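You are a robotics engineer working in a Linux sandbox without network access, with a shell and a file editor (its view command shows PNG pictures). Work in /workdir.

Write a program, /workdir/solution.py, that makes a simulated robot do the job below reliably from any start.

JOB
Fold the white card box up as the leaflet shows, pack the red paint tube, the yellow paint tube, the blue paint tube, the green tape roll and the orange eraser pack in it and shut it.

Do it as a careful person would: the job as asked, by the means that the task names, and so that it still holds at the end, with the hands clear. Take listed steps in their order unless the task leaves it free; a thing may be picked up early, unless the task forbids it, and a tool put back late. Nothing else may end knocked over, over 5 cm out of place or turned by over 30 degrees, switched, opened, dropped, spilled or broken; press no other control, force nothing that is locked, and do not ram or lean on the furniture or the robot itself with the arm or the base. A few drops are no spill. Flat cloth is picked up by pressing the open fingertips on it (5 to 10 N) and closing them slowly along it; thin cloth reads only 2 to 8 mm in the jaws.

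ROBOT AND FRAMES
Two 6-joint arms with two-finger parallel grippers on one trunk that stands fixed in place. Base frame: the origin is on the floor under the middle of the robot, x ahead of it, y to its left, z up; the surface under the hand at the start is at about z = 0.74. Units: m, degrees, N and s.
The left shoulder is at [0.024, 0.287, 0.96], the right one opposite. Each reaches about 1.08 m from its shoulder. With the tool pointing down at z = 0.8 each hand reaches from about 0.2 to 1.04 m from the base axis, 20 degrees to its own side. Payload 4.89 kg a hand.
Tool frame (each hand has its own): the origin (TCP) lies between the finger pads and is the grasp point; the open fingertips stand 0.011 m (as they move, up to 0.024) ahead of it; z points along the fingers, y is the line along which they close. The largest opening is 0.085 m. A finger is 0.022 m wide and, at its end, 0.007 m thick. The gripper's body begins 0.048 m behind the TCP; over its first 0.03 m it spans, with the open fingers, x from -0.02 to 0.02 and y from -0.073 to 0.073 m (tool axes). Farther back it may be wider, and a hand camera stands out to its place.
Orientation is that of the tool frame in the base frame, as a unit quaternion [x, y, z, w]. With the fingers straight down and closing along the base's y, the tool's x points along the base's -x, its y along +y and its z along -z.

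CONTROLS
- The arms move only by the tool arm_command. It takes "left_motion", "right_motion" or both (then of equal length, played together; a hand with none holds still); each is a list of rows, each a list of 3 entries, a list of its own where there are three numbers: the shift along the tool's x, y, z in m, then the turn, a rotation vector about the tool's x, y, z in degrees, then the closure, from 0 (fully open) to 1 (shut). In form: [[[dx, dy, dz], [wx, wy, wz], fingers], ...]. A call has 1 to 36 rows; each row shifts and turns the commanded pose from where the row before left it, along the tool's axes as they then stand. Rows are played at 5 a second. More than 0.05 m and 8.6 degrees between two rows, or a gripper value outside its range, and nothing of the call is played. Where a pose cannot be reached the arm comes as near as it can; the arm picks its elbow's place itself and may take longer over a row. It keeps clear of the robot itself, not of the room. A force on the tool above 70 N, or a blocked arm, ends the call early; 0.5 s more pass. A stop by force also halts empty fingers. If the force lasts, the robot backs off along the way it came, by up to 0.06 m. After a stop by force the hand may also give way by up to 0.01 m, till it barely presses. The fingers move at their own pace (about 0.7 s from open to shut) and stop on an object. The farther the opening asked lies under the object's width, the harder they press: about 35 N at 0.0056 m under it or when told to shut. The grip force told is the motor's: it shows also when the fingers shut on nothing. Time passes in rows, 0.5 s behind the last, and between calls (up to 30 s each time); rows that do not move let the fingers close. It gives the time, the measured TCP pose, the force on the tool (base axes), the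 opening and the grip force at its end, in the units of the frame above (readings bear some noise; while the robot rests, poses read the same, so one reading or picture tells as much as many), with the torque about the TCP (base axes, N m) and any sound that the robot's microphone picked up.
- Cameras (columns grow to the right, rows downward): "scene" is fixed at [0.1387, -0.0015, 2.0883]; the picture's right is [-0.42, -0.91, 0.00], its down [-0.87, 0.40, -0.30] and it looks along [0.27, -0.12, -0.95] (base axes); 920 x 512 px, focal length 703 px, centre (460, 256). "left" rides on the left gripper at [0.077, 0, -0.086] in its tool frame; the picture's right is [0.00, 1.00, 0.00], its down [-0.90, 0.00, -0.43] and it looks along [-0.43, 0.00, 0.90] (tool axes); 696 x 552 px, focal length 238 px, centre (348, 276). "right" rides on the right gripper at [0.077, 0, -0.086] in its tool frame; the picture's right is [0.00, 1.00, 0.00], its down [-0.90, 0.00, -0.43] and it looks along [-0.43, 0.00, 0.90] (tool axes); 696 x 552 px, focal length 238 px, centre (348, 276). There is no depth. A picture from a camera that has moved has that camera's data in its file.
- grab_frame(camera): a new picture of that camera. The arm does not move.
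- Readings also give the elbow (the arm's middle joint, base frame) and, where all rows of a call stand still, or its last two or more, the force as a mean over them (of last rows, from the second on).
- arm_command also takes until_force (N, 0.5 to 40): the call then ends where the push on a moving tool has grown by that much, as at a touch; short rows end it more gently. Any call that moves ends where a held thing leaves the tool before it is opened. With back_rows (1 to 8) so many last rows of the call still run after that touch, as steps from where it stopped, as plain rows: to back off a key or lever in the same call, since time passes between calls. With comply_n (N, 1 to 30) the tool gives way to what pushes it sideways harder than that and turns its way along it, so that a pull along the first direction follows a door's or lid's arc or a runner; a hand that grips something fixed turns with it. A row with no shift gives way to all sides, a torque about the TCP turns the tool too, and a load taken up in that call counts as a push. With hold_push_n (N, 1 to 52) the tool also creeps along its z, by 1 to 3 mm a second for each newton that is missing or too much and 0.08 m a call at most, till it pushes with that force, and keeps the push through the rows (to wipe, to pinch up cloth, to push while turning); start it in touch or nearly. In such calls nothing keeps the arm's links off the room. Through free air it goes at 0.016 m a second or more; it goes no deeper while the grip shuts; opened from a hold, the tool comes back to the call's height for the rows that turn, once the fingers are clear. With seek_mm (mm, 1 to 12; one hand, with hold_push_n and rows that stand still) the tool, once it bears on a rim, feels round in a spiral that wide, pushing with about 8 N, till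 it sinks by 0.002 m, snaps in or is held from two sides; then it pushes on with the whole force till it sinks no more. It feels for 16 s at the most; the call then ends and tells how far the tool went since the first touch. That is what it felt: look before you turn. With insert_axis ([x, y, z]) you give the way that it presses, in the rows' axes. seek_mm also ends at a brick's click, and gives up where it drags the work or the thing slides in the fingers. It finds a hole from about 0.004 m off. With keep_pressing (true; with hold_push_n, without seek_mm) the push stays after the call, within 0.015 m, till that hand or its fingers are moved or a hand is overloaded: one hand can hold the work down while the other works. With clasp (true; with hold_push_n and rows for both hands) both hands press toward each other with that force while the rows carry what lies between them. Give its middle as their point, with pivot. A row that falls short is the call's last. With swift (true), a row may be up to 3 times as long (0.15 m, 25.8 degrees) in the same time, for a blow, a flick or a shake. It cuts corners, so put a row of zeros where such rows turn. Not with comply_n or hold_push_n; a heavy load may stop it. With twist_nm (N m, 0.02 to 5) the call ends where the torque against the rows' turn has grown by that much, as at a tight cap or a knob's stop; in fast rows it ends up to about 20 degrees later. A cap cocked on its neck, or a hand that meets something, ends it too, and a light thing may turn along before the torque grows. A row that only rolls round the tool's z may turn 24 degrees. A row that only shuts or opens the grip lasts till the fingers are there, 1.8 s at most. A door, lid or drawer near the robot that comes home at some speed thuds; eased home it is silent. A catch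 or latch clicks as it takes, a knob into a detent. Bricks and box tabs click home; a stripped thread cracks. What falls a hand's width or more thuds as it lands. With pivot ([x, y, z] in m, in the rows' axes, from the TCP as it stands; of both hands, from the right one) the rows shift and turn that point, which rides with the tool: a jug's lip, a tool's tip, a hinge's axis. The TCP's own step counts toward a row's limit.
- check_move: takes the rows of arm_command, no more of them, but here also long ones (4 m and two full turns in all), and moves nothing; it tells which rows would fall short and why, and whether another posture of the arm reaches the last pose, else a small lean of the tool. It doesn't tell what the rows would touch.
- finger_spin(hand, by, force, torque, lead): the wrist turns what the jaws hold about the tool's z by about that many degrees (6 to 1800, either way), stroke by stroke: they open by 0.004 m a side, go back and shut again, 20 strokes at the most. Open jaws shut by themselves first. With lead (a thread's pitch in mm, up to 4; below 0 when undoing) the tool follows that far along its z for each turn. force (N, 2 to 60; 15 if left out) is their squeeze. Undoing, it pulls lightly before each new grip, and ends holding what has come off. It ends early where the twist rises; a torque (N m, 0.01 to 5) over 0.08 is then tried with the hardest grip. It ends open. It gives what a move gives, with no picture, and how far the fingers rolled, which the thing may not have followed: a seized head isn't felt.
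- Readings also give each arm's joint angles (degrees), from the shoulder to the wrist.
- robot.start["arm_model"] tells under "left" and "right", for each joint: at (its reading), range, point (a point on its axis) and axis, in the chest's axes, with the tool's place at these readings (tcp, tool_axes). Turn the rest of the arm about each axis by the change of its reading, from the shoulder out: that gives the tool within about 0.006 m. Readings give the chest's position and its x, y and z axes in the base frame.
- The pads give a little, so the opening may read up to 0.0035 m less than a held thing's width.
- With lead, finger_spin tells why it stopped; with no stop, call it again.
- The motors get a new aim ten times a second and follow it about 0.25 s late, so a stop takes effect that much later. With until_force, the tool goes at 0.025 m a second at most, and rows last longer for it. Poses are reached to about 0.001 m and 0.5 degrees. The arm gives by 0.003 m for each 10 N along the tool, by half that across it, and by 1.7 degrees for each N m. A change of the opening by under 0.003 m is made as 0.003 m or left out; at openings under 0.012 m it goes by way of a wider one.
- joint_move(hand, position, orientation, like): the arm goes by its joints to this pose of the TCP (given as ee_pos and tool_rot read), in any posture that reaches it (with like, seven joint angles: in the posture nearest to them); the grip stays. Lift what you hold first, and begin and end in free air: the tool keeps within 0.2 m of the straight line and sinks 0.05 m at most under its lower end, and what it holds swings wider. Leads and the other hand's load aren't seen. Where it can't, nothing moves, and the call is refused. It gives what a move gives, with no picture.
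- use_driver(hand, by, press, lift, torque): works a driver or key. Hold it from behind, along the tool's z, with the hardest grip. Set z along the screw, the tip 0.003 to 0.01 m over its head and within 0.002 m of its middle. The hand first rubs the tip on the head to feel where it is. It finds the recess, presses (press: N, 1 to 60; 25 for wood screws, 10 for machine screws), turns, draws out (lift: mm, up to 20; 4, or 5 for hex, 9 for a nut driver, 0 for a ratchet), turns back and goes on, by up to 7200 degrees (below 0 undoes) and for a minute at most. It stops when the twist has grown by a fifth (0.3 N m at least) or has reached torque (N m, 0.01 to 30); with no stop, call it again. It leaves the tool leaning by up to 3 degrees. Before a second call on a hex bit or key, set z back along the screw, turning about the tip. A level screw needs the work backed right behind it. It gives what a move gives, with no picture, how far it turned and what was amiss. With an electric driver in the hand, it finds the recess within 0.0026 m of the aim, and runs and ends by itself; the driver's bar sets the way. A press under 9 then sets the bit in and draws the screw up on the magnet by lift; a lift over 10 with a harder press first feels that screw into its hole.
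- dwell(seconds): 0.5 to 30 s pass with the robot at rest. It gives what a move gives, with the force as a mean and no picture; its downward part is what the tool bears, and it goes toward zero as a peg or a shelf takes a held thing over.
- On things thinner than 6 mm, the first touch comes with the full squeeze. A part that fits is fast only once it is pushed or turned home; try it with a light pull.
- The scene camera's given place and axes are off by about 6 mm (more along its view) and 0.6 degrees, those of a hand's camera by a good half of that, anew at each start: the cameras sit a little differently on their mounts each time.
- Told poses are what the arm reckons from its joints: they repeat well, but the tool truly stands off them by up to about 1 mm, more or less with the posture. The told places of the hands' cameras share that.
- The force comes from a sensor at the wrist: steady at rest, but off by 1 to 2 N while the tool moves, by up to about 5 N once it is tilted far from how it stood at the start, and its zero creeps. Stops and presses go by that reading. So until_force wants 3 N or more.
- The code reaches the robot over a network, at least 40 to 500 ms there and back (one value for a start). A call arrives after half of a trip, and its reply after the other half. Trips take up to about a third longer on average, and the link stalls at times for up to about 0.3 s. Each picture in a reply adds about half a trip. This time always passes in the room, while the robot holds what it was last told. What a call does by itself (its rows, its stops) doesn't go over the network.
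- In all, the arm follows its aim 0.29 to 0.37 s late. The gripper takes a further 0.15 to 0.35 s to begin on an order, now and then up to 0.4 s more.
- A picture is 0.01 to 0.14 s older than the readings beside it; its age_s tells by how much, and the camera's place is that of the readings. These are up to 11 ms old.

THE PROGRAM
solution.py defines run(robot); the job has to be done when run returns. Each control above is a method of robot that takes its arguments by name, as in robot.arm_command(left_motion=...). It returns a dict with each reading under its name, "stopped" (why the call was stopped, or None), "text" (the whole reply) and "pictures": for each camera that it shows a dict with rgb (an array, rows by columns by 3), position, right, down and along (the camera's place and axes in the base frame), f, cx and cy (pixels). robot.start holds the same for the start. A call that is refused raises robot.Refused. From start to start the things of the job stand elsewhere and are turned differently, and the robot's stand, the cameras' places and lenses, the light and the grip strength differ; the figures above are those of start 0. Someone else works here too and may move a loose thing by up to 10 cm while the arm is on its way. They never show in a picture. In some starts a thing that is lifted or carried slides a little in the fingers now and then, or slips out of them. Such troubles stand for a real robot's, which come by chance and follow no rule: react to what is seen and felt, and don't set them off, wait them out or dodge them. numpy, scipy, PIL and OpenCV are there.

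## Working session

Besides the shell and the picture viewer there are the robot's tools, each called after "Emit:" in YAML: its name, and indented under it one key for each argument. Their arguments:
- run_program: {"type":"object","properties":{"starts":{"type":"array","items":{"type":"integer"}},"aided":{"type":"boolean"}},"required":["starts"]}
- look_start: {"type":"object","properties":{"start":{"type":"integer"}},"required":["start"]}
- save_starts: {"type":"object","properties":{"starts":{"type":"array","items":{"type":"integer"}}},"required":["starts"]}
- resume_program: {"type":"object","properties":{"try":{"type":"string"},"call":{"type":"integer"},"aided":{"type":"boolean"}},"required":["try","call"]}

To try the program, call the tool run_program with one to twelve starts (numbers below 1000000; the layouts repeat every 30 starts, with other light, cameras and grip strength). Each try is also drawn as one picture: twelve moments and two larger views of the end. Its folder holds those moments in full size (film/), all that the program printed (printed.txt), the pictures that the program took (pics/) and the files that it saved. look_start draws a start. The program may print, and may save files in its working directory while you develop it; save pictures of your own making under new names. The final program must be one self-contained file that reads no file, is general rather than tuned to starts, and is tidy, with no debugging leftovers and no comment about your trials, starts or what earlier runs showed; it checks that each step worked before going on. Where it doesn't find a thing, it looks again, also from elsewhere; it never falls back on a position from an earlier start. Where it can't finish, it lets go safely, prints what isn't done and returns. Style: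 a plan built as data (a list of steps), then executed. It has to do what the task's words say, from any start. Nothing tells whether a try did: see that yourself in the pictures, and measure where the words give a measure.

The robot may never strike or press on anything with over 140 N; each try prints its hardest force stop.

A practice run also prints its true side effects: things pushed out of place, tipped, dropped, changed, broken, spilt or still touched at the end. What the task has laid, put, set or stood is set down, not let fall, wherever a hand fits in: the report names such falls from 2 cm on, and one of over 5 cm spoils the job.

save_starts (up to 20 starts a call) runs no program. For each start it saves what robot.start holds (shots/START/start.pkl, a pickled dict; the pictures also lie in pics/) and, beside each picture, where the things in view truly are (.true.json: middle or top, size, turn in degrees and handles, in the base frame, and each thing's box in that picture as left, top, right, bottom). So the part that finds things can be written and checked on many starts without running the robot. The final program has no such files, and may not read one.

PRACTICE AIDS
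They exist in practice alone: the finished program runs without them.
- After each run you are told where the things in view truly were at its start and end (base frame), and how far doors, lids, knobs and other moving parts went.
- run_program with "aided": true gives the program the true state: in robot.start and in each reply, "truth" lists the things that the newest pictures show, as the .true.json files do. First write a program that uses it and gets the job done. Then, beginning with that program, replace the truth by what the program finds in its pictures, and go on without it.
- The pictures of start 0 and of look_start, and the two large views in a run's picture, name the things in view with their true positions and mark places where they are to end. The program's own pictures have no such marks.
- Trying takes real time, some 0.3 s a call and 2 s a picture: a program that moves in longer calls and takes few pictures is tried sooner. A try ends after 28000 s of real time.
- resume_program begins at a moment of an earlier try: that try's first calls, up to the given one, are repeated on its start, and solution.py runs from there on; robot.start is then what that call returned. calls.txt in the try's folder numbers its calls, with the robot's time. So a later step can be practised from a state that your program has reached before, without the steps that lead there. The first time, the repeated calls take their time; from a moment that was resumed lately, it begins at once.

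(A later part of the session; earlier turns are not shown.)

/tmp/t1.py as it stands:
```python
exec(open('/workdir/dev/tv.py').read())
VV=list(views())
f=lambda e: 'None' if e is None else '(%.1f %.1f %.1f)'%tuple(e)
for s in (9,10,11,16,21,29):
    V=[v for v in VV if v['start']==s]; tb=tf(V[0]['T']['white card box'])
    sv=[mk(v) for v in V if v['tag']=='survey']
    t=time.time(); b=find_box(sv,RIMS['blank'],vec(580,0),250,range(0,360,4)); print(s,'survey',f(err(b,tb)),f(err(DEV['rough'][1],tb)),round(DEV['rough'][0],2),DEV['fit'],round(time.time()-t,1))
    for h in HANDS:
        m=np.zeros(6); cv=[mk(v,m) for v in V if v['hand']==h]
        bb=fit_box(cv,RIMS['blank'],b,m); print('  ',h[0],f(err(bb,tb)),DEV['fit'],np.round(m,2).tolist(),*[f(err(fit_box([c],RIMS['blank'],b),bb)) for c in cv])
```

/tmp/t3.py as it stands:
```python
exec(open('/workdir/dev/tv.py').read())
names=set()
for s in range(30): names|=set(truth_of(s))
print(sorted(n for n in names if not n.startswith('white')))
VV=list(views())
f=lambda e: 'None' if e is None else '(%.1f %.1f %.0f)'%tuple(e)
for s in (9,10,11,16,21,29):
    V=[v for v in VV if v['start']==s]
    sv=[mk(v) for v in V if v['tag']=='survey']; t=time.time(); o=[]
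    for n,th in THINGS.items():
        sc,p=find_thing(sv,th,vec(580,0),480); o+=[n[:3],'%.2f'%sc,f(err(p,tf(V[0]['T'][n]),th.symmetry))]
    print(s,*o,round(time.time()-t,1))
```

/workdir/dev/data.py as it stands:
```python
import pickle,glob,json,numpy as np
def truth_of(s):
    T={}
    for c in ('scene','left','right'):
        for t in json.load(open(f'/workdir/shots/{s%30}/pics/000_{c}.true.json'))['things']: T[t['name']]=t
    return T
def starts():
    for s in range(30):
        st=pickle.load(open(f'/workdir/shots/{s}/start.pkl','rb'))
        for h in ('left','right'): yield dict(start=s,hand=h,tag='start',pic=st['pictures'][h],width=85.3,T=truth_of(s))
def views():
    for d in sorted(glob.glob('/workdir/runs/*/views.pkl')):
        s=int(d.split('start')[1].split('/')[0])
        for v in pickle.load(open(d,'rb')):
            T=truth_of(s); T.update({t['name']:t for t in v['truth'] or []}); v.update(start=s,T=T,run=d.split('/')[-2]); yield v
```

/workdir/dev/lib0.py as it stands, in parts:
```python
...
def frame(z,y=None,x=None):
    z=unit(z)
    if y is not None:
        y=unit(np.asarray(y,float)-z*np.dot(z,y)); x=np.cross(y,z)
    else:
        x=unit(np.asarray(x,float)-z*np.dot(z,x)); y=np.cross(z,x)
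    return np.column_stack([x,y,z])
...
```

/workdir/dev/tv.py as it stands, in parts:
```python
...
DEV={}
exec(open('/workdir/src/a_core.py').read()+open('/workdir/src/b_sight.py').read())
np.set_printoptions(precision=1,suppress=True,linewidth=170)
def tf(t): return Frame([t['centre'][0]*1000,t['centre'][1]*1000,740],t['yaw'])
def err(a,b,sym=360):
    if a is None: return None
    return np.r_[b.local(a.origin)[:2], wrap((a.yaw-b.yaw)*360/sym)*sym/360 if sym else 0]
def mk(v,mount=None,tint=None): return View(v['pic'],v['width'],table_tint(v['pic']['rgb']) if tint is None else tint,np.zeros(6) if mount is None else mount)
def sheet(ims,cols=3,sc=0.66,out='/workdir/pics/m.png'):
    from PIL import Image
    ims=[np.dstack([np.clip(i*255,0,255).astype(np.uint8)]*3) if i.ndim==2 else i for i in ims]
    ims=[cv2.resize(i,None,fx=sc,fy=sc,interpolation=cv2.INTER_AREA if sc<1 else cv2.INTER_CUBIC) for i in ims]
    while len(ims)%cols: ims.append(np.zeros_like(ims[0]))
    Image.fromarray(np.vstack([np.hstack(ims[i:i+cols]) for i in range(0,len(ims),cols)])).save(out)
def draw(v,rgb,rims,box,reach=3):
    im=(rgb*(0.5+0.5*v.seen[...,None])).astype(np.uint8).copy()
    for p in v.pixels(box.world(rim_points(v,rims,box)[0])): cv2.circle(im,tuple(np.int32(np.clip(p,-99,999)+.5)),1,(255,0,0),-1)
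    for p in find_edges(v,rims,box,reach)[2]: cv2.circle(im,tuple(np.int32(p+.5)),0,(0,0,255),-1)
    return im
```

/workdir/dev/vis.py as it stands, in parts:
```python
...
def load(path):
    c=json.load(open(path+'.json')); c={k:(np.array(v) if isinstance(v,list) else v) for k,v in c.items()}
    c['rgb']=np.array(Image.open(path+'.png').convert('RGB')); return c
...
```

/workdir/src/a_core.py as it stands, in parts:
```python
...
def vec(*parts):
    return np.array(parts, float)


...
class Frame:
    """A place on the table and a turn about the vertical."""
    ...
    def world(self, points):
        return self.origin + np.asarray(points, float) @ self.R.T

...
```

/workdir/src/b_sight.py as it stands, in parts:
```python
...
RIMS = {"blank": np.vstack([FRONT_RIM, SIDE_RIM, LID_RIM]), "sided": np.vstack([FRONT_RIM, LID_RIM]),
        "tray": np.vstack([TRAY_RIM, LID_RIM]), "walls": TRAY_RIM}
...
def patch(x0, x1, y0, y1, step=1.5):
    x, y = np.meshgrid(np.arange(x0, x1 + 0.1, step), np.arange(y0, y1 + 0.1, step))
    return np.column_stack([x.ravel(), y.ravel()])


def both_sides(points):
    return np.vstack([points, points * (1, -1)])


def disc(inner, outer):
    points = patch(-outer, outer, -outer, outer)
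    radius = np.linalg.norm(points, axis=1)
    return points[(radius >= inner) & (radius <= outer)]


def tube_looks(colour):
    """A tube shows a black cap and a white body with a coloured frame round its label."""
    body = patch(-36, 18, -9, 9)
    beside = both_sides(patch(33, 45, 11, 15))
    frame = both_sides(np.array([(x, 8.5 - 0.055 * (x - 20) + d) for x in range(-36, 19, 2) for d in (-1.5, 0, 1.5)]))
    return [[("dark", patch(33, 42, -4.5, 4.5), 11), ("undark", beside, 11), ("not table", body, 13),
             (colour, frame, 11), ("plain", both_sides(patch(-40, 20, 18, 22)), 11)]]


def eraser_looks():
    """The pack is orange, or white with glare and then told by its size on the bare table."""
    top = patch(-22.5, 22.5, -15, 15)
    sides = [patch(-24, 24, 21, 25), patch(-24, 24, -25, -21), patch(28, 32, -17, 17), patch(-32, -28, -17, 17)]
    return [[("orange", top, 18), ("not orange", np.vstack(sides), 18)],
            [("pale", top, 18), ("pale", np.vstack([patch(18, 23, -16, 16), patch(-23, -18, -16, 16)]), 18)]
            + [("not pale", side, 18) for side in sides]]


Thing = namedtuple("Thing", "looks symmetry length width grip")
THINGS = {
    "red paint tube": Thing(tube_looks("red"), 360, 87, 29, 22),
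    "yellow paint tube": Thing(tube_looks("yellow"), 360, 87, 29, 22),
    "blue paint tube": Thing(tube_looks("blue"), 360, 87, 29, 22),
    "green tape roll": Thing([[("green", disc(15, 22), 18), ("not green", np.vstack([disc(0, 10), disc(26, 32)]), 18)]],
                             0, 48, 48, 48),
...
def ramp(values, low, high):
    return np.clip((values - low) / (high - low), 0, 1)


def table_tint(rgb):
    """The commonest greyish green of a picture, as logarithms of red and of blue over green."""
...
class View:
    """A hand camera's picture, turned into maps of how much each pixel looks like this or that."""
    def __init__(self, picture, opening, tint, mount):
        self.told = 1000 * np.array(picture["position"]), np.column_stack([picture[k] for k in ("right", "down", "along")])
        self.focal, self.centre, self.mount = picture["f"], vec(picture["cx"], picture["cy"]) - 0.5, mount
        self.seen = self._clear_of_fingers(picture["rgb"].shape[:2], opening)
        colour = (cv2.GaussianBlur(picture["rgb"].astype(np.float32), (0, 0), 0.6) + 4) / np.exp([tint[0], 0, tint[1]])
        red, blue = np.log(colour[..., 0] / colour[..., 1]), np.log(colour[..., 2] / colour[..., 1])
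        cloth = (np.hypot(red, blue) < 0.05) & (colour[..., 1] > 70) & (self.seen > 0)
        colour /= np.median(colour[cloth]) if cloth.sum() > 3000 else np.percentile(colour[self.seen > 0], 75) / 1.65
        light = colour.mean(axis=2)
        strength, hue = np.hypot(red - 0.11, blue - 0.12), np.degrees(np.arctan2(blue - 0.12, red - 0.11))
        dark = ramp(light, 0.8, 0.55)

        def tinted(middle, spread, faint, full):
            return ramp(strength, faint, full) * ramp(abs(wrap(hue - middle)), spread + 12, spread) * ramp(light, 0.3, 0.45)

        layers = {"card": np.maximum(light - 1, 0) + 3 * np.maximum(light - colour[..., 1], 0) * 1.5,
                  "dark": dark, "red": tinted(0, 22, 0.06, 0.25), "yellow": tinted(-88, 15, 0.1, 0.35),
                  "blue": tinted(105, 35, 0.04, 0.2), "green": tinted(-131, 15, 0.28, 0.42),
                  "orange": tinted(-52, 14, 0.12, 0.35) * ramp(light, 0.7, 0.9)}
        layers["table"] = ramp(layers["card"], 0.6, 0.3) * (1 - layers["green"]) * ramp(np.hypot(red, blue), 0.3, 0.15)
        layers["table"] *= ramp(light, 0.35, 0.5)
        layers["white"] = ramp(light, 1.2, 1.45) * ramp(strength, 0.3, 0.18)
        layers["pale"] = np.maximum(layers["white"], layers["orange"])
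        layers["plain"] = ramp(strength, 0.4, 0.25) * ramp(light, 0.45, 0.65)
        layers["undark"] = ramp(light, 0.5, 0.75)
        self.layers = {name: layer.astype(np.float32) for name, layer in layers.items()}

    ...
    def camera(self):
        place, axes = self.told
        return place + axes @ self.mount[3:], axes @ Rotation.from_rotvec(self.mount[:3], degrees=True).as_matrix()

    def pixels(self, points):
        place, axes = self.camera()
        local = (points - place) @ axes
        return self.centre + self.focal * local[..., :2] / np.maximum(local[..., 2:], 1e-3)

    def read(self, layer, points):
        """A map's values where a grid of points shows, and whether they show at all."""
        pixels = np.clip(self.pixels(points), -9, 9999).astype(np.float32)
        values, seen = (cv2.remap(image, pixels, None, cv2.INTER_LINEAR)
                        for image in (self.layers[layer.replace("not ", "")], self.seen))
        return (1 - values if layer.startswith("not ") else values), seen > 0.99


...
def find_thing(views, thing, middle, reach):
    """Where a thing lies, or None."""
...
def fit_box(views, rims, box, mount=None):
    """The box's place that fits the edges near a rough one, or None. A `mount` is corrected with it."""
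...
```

View /workdir/pics/m.png

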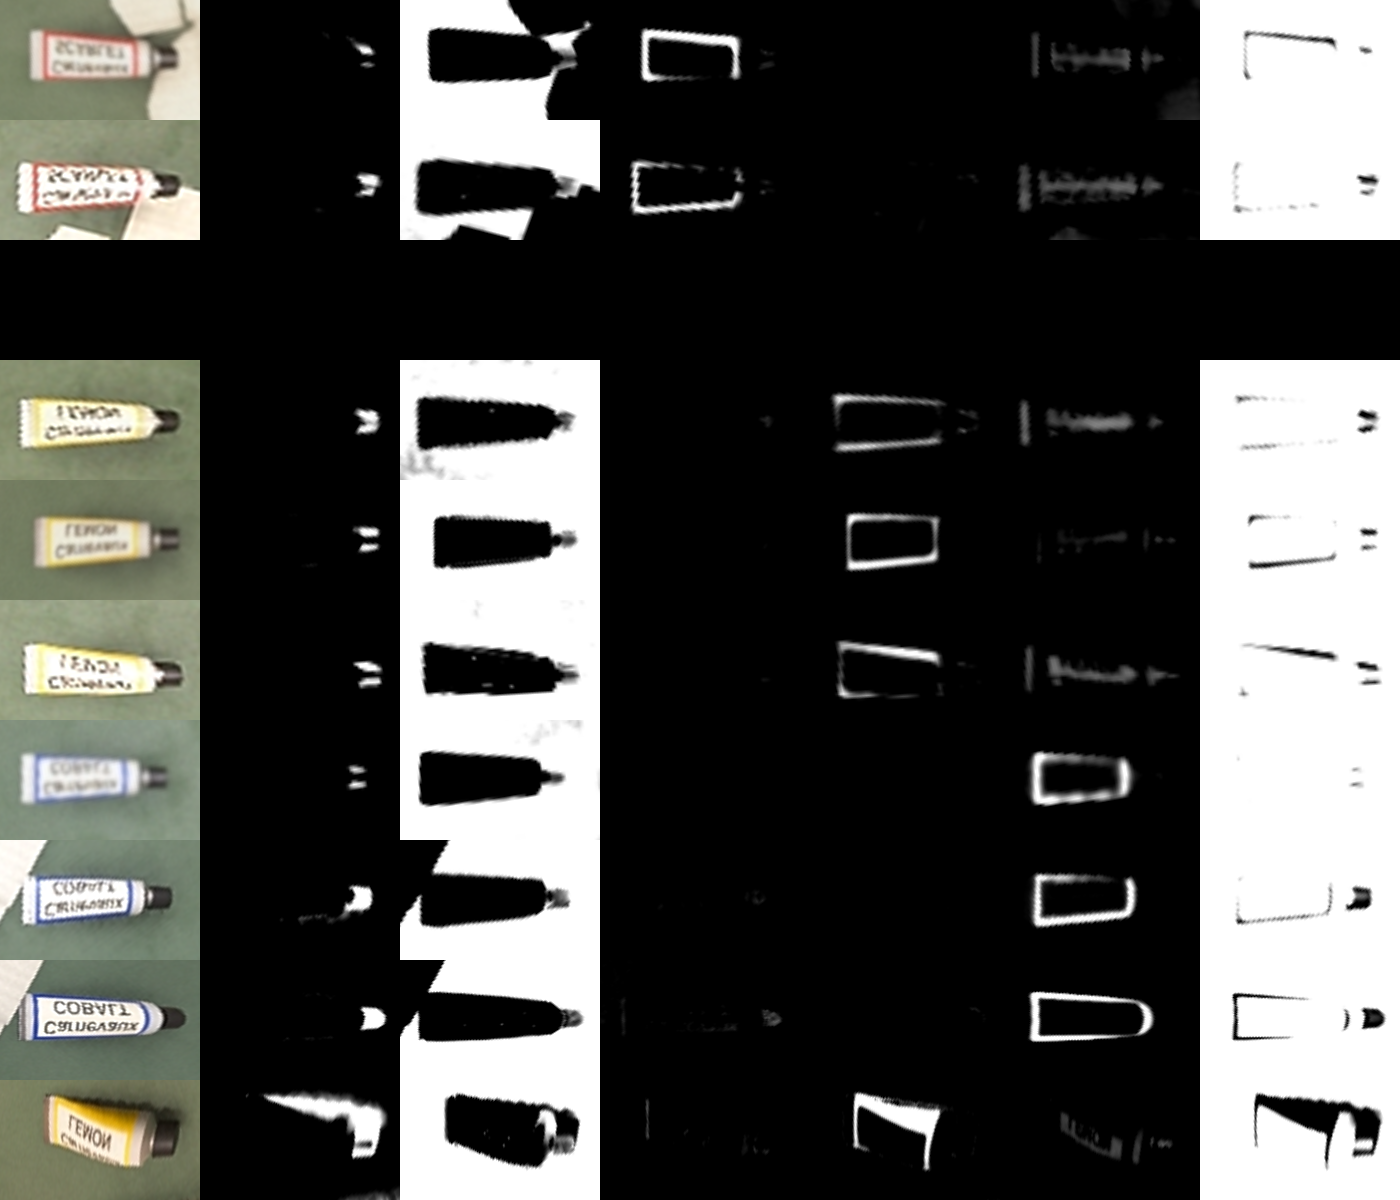

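```bash
cd /workdir; python3 - <<'E'
p='src/b_sight.py'; s=open(p).read()
a=s.index("def tube_looks"); b=s.index("def eraser_looks")
s=s[:a]+'''def tube_looks(colour):
    """A tube shows a black cap and a white label in a coloured frame."""
    flanks = both_sides(np.array([(x, 10.5 - 0.055 * x + d) for x in range(-36, 21, 2) for d in (-1.5, 0, 1.5)]))
    bars = np.vstack([patch(-38.5, -35.5, -12, 12), patch(19.5, 22.5, -9, 9)])
    label = patch(-30, 14, -5, 5)
    return [[(colour, np.vstack([flanks, bars]), 9), ("not " + colour, label, 13), ("not table", label, 13),
             ("dark", patch(33, 42, -4.5, 4.5), 11)]]


'''+s[b:]
s=s.replace('''        dark = ramp(light, 0.8, 0.55)
''','').replace('"dark": dark,','"dark": ramp(light, 1.25, 0.6),')
s=s.replace('''        layers["plain"] = ramp(strength, 0.4, 0.25) * ramp(light, 0.45, 0.65)
        layers["undark"] = ramp(light, 0.5, 0.75)
''','')
s=s.replace('tinted(105, 35, 0.04, 0.2)','tinted(105, 35, 0.08, 0.22)')
open(p,'w').write(s)
E
sed -i '/^names/,/^print(sorted/d' /tmp/t3.py; python3 /tmp/t3.py
cat > /tmp/t5.py <<'E'
exec(open('/workdir/dev/tv.py').read())
from collections import defaultdict
res=defaultdict(list); false=defaultdict(list)
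for v in list(starts())+list(views()):
    c=mk(v)
    for n,th in THINGS.items():
        if n not in v['T']: continue
        t=tf(v['T'][n]); vis=c.read('card',t.world(np.array([[[-44,0,9],[44,0,9],[0,20,9],[0,-20,9],[0,0,9]]])*(th.length/87,1,1)))[1]
        sc,p=find_thing([c],th,vec(600,0),480); e=err(p,t,th.symmetry)
        off=np.degrees(np.arctan2(np.linalg.norm((c.camera()[0]-t.origin)[:2]),c.camera()[0][2]-750))
        if vis.all() and off<45:
            res[n].append((sc,*abs(e)))
            if np.hypot(*e[:2])>11 or abs(e[2])>12: print('BAD',v['start'],v['hand'],v['tag'],n,'%.2f'%sc,e,round(off))
        elif e is not None and np.hypot(*e[:2])>40: false[n].append((round(sc,2),v['start'],v['hand'][0]))
for n in res: print(n,len(res[n]),'score',np.percentile(np.array(res[n])[:,0],[0,10,50])*100,'err50/95',np.percentile(np.array(res[n])[:,1:],[50,95],axis=0).ravel(),'false',sorted(false[n])[::-1][:4])
E
python3 /tmp/t5.py
```

```text
9 red 0.65 (2.3 3.4 -2) yel 0.39 (4.4 -2.3 0) blu 0.52 (-0.6 -0.8 0) gre 0.80 (3.0 1.9 0) ora 0.74 (4.1 -1.2 1) 0.8
10 red 0.34 (2.4 -2.1 -1) yel 0.27 (5.3 1.0 -4) blu 0.43 (4.0 -0.1 4) gre 0.83 (0.9 0.4 0) ora 0.79 (3.0 -0.4 1) 0.8
11 red 0.56 (-343.1 65.6 -70) yel 0.22 (-258.1 10.8 -4) blu 0.51 (8.2 -0.3 -2) gre 0.96 (-1.0 2.0 0) ora 0.99 (-2.1 0.8 0) 0.9
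16 red 0.53 (-197.8 -72.7 160) yel 0.27 (3.1 -3.9 5) blu 0.59 (-0.8 -4.0 -1) gre 0.95 (-2.4 2.1 0) ora 1.00 (-3.1 3.2 -1) 0.8
21 red 0.40 (1.9 1.2 -4) yel 0.18 (-418.9 -35.4 122) blu 0.59 (0.0 0.0 0) gre 0.83 (6.5 4.0 0) ora 0.91 (-5.4 4.0 0) 0.9
29 red 0.49 (4.4 3.1 3) yel 0.26 (6.4 3.0 -4) blu 0.27 (-2.3 -1.7 -1) gre 0.94 (2.7 -3.3 0) ora 0.87 (-2.4 3.8 0) 0.9
BAD 0 left start red paint tube 0.58 [-253.7  -78.5  -12. ] 16
BAD 1 left start red paint tube 0.58 [-182.3 -271.4  -11. ] 17
BAD 3 left start red paint tube 0.60 [ 130.  -236.6   29. ] 30
BAD 6 right start orange eraser pack 0.52 [-557.   295.5   84. ] 12
BAD 7 left start red paint tube 0.59 [-113.8  264.8 -132. ] 14
BAD 9 right start orange eraser pack 0.53 [-131.8  615.2   19. ] 1
BAD 12 left start red paint tube 0.36 [120.4 189.1 -58. ] 23
BAD 18 left start yellow paint tube 0.29 [ 254.4  -16.5 -160. ] 16
BAD 19 right start orange eraser pack 0.50 [ 604.2 -165.6   89. ] 5
BAD 20 left start red paint tube 0.62 [-224.2  -42.1  -34. ] 14
BAD 23 left start red paint tube 0.59 [  12.5  369.2 -151. ] 13
BAD 11 left survey red paint tube 0.56 [-343.1   65.6  -70. ] 31
BAD 11 left survey yellow paint tube 0.22 [-258.1   10.8   -4. ] 28
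BAD 11 left cal blue paint tube 0.44 [ 8.4 11.1  4. ] 39
BAD 11 right cal red paint tube 0.58 [-360.8   76.2   20. ] 41
BAD 16 left survey red paint tube 0.52 [-182.2  -79.5  -20. ] 5
BAD 21 left survey yellow paint tube 0.18 [-418.9  -35.4  122. ] 31
BAD 29 left cal blue paint tube 0.13 [ 152.8 -333.   171. ] 44
red paint tube 37 score [23.5 35.1 46.9] err50/95 [  2.9   3.1   3.  271.6 266.1  82.4] false [(0.62, 11, 'l'), (0.57, 18, 'l'), (0.56, 5, 'l'), (0.55, 15, 'l')]
yellow paint tube 39 score [18.3 24.4 33.1] err50/95 [  3.4   2.1   3.  254.8  11.3  19.4] false [(0.34, 20, 'l'), (0.34, 11, 'l'), (0.28, 11, 'r'), (0.26, 16, 'r')]
blue paint tube 42 score [12.8 24.7 44.8] err50/95 [2.6 2.  2.  8.2 8.  4.9] false [(0.2, 3, 'r'), (0.14, 29, 'r'), (0.14, 16, 'r'), (0.14, 16, 'r')]
green tape roll 37 score [76.9 80.1 93.5] err50/95 [1.8 1.9 0.  4.5 4.9 0. ] false [(0.17, 28, 'l'), (0.17, 26, 'l'), (0.17, 25, 'l'), (0.17, 24, 'l')]
orange eraser pack 42 score [49.9 66.5 90.7] err50/95 [  2.4   2.7   1.  125.6 157.6  18.2] false [(0.74, 11, 'l'), (0.72, 29, 'l'), (0.72, 20, 'l'), (0.71, 0, 'l')]
```

```bash
cd /workdir; python3 - <<'E'
p='src/b_sight.py'; s=open(p).read()
s=s.replace('''             ("dark", patch(33, 42, -4.5, 4.5), 11)]]''','''             ("dark", patch(33, 42, -4.5, 4.5), 11), ("ground", patch(-40, 40, 20, 26), 4),
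             ("ground", patch(-40, 40, -26, -20), 4), ("ground", patch(-56, -50, -18, 18), 4)]]''')
s=s.replace('''    return [[("orange", top, 18), ("not orange", np.vstack(sides), 18)],''','''    return [[("orange", top, 18), ("not orange", np.vstack(sides), 18), ("ground", disc(38, 46), 4)],''')
s=s.replace('''[("not pale", side, 18) for side in sides]]''','''[("table", side, 18) for side in sides]]''')
s=s.replace('''        layers["pale"] =''','''        layers["ground"] = np.minimum(layers["table"] + ramp(strength, 0.2, 0.12) * ramp(light, 0.6, 0.9), 1)
        layers["pale"] =''')
open(p,'w').write(s)
E
python3 /tmp/t3.py; python3 /tmp/t5.py
```

```text
9 red 0.65 (2.3 3.4 -2) yel 0.39 (4.4 -2.3 0) blu 0.52 (-0.6 -0.8 0) gre 0.80 (3.0 1.9 0) ora 0.74 (4.1 -1.2 1) 1.5
10 red 0.34 (2.4 -2.1 -1) yel 0.27 (5.3 1.0 -2) blu 0.16 (12.0 -0.4 2) gre 0.83 (0.9 0.4 0) ora 0.79 (3.0 -0.4 1) 1.5
11 red 0.32 (0.5 4.4 -2) yel 0.23 (2.7 6.6 2) blu 0.51 (8.2 -0.3 -2) gre 0.96 (-1.0 2.0 0) ora 0.96 (-2.2 1.8 0) 1.5
16 red 0.45 (2.1 5.6 0) yel 0.27 (3.1 -3.9 5) blu 0.59 (-0.8 -4.0 -1) gre 0.95 (-2.4 2.1 0) ora 0.78 (-3.1 3.2 -1) 1.5
21 red 0.40 (1.9 1.2 -4) yel 0.12 (2.3 3.8 0) blu 0.59 (0.0 0.0 0) gre 0.83 (6.5 4.0 0) ora 0.90 (-5.4 4.0 0) 1.5
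29 red 0.49 (4.4 3.1 3) yel 0.26 (6.4 3.0 -4) blu 0.27 (-2.3 -1.7 -1) gre 0.94 (2.7 -3.3 0) ora 0.87 (-2.4 3.8 0) 1.5
BAD 0 right start orange eraser pack 0.36 [ 348.6 -593.8  -47. ] 16
BAD 9 right start orange eraser pack 0.33 [-130.4  614.9   17. ] 1
BAD 19 right start orange eraser pack 0.34 [ 602.2 -166.5  -75. ] 5
BAD 28 right start orange eraser pack 0.40 [  8.9   0.6 -83. ] 18
BAD 11 left cal blue paint tube 0.44 [ 8.4 11.1  4. ] 39
BAD 11 right cal yellow paint tube 0.22 [12.6 -3.1  2. ] 45
red paint tube 37 score [23.5 31.6 41.1] err50/95 [2.2 1.8 2.  6.3 5.8 6.4] false [(0.22, 11, 'l'), (0.18, 18, 'l'), (0.17, 2, 'l'), (0.15, 5, 'l')]
yellow paint tube 39 score [17.6 23.2 33.1] err50/95 [2.9 2.1 2.  6.7 6.7 6. ] false [(0.08, 8, 'l'), (0.07, 13, 'l'), (0.06, 29, 'l'), (0.06, 20, 'l')]
blue paint tube 42 score [13.4 24.7 44.8] err50/95 [2.6 1.9 2.  8.2 7.7 4. ] false [(0.11, 16, 'l'), (0.06, 10, 'r'), (0.05, 16, 'l'), (0.04, 16, 'r')]
green tape roll 37 score [76.9 80.1 93.5] err50/95 [1.8 1.9 0.  4.5 4.9 0. ] false [(0.17, 28, 'l'), (0.17, 26, 'l'), (0.17, 25, 'l'), (0.17, 24, 'l')]
orange eraser pack 42 score [32.7 41.  84.4] err50/95 [  2.8   2.    1.  124.4 158.5  45.5] false [(0.55, 29, 'l'), (0.55, 18, 'l'), (0.55, 16, 'l'), (0.54, 26, 'l')]
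```

```bash
cd /workdir; cat > /tmp/t6.py <<'E'
exec(open('/workdir/dev/tv.py').read())
S=list(starts()); ims=[]; n='orange eraser pack'
for s,h,tr in ((29,0,0),(16,0,0),(0,1,0),(9,1,0),(0,1,1),(9,1,1),(19,1,1),(28,1,1),(17,1,1)):
    v=S[2*s+h]; c=mk(v); t=tf(v['T'][n]) if tr else find_thing([c],THINGS[n],vec(600,0),480)[1]; print(t.origin)
    x,y=np.meshgrid(np.arange(-60,60,.7),np.arange(-45,45,.7)); G=t.world(np.dstack([x,y,x*0+18]))
    px=c.pixels(G).astype(np.float32)
    ims+=[cv2.remap(v['pic']['rgb'],px,None,cv2.INTER_CUBIC)]+[c.read(l,G)[0] for l in ('orange','pale','table')]
sheet(ims,8,1.0)
E
python3 /tmp/t6.py
```

```text
[ 445. -134.  740.]
[539. 410. 740.]
[607. 302. 740.]
[695. 476. 740.]
[ 457. -370.  740.]
[ 511. -125.  740.]
[ 444. -219.  740.]
[ 628. -155.  740.]
[ 508. -241.  740.]
```

View /workdir/pics/m.png

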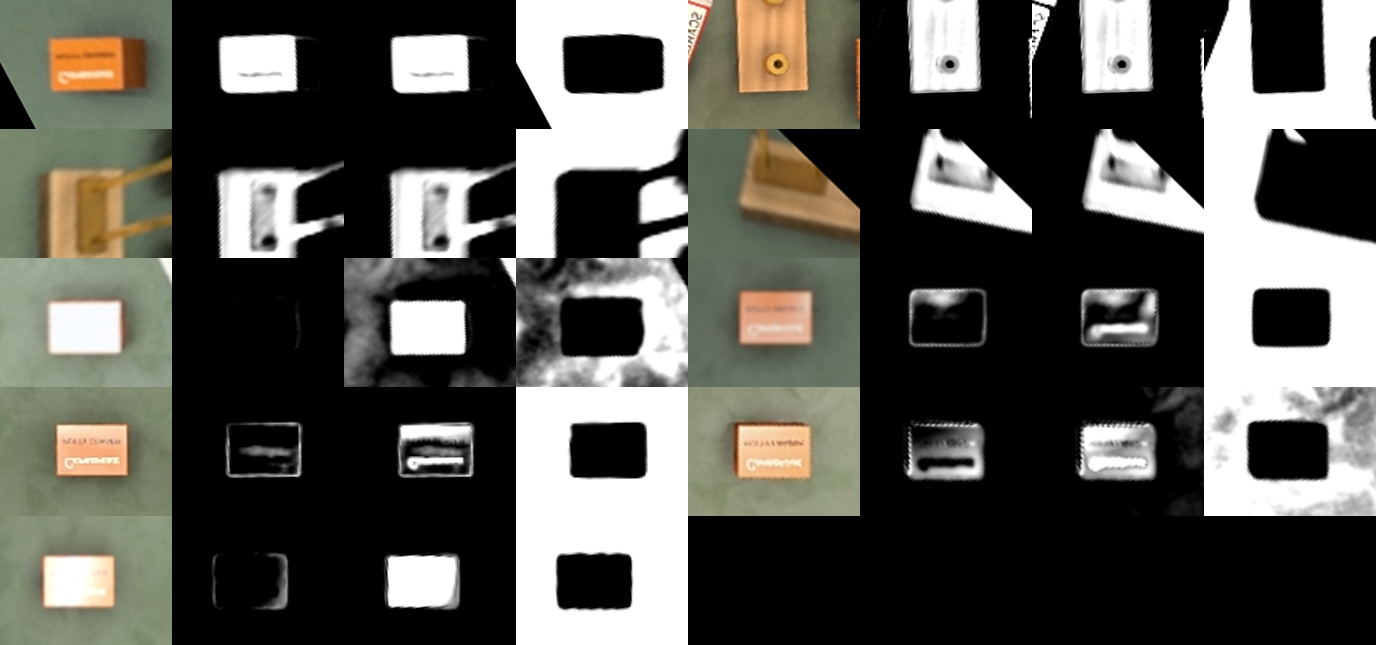

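```bash
cd /workdir; python3 - <<'E'
p='src/b_sight.py'; s=open(p).read()
a=s.index("def eraser_looks"); b=s.index("Thing = namedtuple")
s=s[:a]+'''def eraser_looks():
    """The pack is orange, or white with glare and then told by its size on the bare table."""
    top = patch(-24, 24, -17, 17)
    sides = [patch(-24, 24, 20, 32), patch(-24, 24, -32, -20), patch(27, 39, -17, 17), patch(-39, -27, -17, 17)]
    return [[("orange", top, 18), ("ground", disc(38, 46), 4)] + [("not orange", side, 18) for side in sides],
            [("pale", top, 18), ("not green", top, 18)] + [("table", side, 18) for side in sides]]


'''+s[b:]
s=s.replace('tinted(-52, 14, 0.12, 0.35)','tinted(-42, 24, 0.1, 0.3)')
a=s.index('        layers["table"] = ramp'); b=s.index('        layers["white"]')
s=s[:a]+'''        layers["table"] = (ramp(cv2.blur(red + blue, (3, 3)), 0.19, 0.12) * ramp(np.hypot(red, blue), 0.24, 0.14)
                           * ramp(light, 0.35, 0.5) * ramp(light, 1.6, 1.45))
'''+s[b:]
open(p,'w').write(s)
E
python3 /tmp/t5.py | grep -v "^BAD.*cal"; python3 /tmp/t1.py | grep -v survey | cut -c1-70; ls runs/040*/pics | head -8; ls runs/022*/pics | head; head -c 400 runs/040*/pics/$(ls runs/040*/pics | grep json | head -1)
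```

```text
BAD 0 right start orange eraser pack 0.41 [-48.4 -47.8  15. ] 16
BAD 14 right start orange eraser pack 0.35 [-59.9 483.7   6. ] 10
red paint tube 37 score [23.5 31.7 41.4] err50/95 [2.2 1.8 2.  6.3 5.8 5.6] false [(0.22, 11, 'l'), (0.17, 18, 'l'), (0.17, 2, 'l'), (0.14, 5, 'l')]
yellow paint tube 39 score [17.6 23.1 33.1] err50/95 [2.9 2.1 2.  6.7 6.7 6. ] false [(0.08, 13, 'l'), (0.07, 10, 'r'), (0.07, 9, 'r'), (0.07, 8, 'l')]
blue paint tube 42 score [13.6 24.6 46.2] err50/95 [2.6 1.9 1.5 8.2 7.7 4. ] false [(0.11, 16, 'l'), (0.06, 10, 'r'), (0.05, 16, 'l'), (0.04, 29, 'r')]
green tape roll 37 score [76.9 80.1 93.5] err50/95 [1.8 1.9 0.  4.5 4.9 0. ] false [(0.17, 28, 'l'), (0.17, 26, 'l'), (0.17, 25, 'l'), (0.17, 24, 'l')]
orange eraser pack 42 score [23.3 43.  68.5] err50/95 [2.3 1.8 1.  6.5 6.5 5.8] false [(0.45, 12, 'r'), (0.42, 29, 'r'), (0.41, 21, 'l'), (0.4, 18, 'l')]
   l (0.4 1.0 0.6) n577/684 eig205 bare0.00 bloat0.52 rms0.23 [0.06, -
   r (-0.2 0.1 0.6) n463/595 eig152 bare0.00 bloat0.15 rms0.34 [-0.01,
   l (-0.2 -0.3 -0.7) n653/694 eig240 bare0.00 bloat0.56 rms0.28 [0.09
   r (0.3 -0.0 -0.6) n563/598 eig206 bare0.00 bloat0.05 rms0.32 [-0.05
   l (0.7 1.2 0.6) n613/648 eig243 bare0.00 bloat-0.40 rms0.34 [0.16, 
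   r (0.2 0.7 0.5) n666/698 eig268 bare0.00 bloat-0.06 rms0.36 [-0.04,
   l (0.1 0.8 0.2) n634/640 eig247 bare0.00 bloat-0.12 rms0.26 [0.37, 
   r (0.7 1.2 0.1) n678/689 eig265 bare0.00 bloat0.09 rms0.32 [0.22, 0
   l (-0.3 -0.5 -0.5) n648/694 eig232 bare0.00 bloat0.53 rms0.26 [-0.0
   r (1.1 -0.3 -0.4) n539/581 eig190 bare0.00 bloat0.01 rms0.21 [-0.04
   l (0.4 0.4 0.1) n626/667 eig232 bare0.00 bloat0.33 rms0.24 [0.15, -
   r (-1.2 -0.6 -0.1) n582/646 eig220 bare0.00 bloat0.22 rms0.25 [0.23
224_right.json
224_right.png
226_right.json
226_right.png
228_right.json
228_right.png
230_right.json
230_right.png
147_scene.json
147_scene.png
148_left.json
148_left.png
149_right.json
149_right.png
153_left.json
153_left.png
154_right.json
154_right.png
{"position": [0.3857, -0.0542, 0.9046], "right": [-0.9759, 0.0131, -0.2178], "down": [-0.0807, 0.9057, 0.4162], "along": [0.2028, 0.4237, -0.8828], "f": 237.9, "cx": 348.0, "cy": 276.0, "age_s": 0.121}
```

```bash
cd /workdir; python3 - <<'E'
p='src/b_sight.py'; s=open(p).read()
s=s.replace("ramp(light, 1.6, 1.45))","ramp(light, 1.75, 1.55))")
s=s.replace('layers["white"] = ramp(light, 1.2, 1.45) * ramp(strength, 0.3, 0.18)','layers["white"] = ramp(light, 1.2, 1.45) * ramp(strength, 0.3, 0.18) * (1 - layers["table"])')
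open(p,'w').write(s)
E
python3 /tmp/t5.py | grep -v "^BAD.*cal" | grep -i "bad\|eraser"
cat >> dev/tv.py <<'E'
def loadpic(path):
    from PIL import Image
    c=json.load(open(path[:-4]+'.json')); c['rgb']=np.array(Image.open(path).convert('RGB')); return c
E
cat > /tmp/t7.py <<'E'
exec(open('/workdir/dev/tv.py').read())
tb=Frame([440.5,21,740],-91); ims=[]
for p in (glob.glob('runs/022*/pics/*_right.png')[0],sorted(glob.glob('runs/027*/pics/*_right.png'))[-1],sorted(glob.glob('runs/034*/pics/*_right.png'))[-1],sorted(glob.glob('runs/040*/pics/*_right.png'))[-1]):
    pic=loadpic(p); c=View(pic,0,table_tint(pic['rgb']),np.zeros(6)); print(p,err(fit_box([c],RIMS['walls'],tb),tb),DEV['fit'])
    ims+=[draw(c,pic['rgb'],RIMS['walls'],tb,6),c.layers['card']/1.5,c.layers['table']]
sheet(ims,3,0.62)
E
python3 /tmp/t7.py
```

```text
BAD 0 right start orange eraser pack 0.36 [ 261.5 -453.5  -23. ] 16
BAD 14 right start orange eraser pack 0.33 [-60.  482.2   6. ] 10
orange eraser pack 42 score [23.3 43.  68.5] err50/95 [2.3 1.9 1.  6.5 6.5 5.8] false [(0.42, 29, 'r'), (0.41, 21, 'l'), (0.39, 29, 'l'), (0.39, 18, 'l')]
runs/022_start8/pics/154_right.png None n0/45 eig0 bare0.00 bloat0.00 rms0.00
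runs/027_start8/pics/217_right.png None n2/80 eig0 bare0.00 bloat0.00 rms0.00
runs/034_start8/pics/215_right.png None n25/52 eig1 bare0.00 bloat0.00 rms0.07
runs/040_start8/pics/243_right.png None n0/66 eig0 bare0.00 bloat0.00 rms0.00
```

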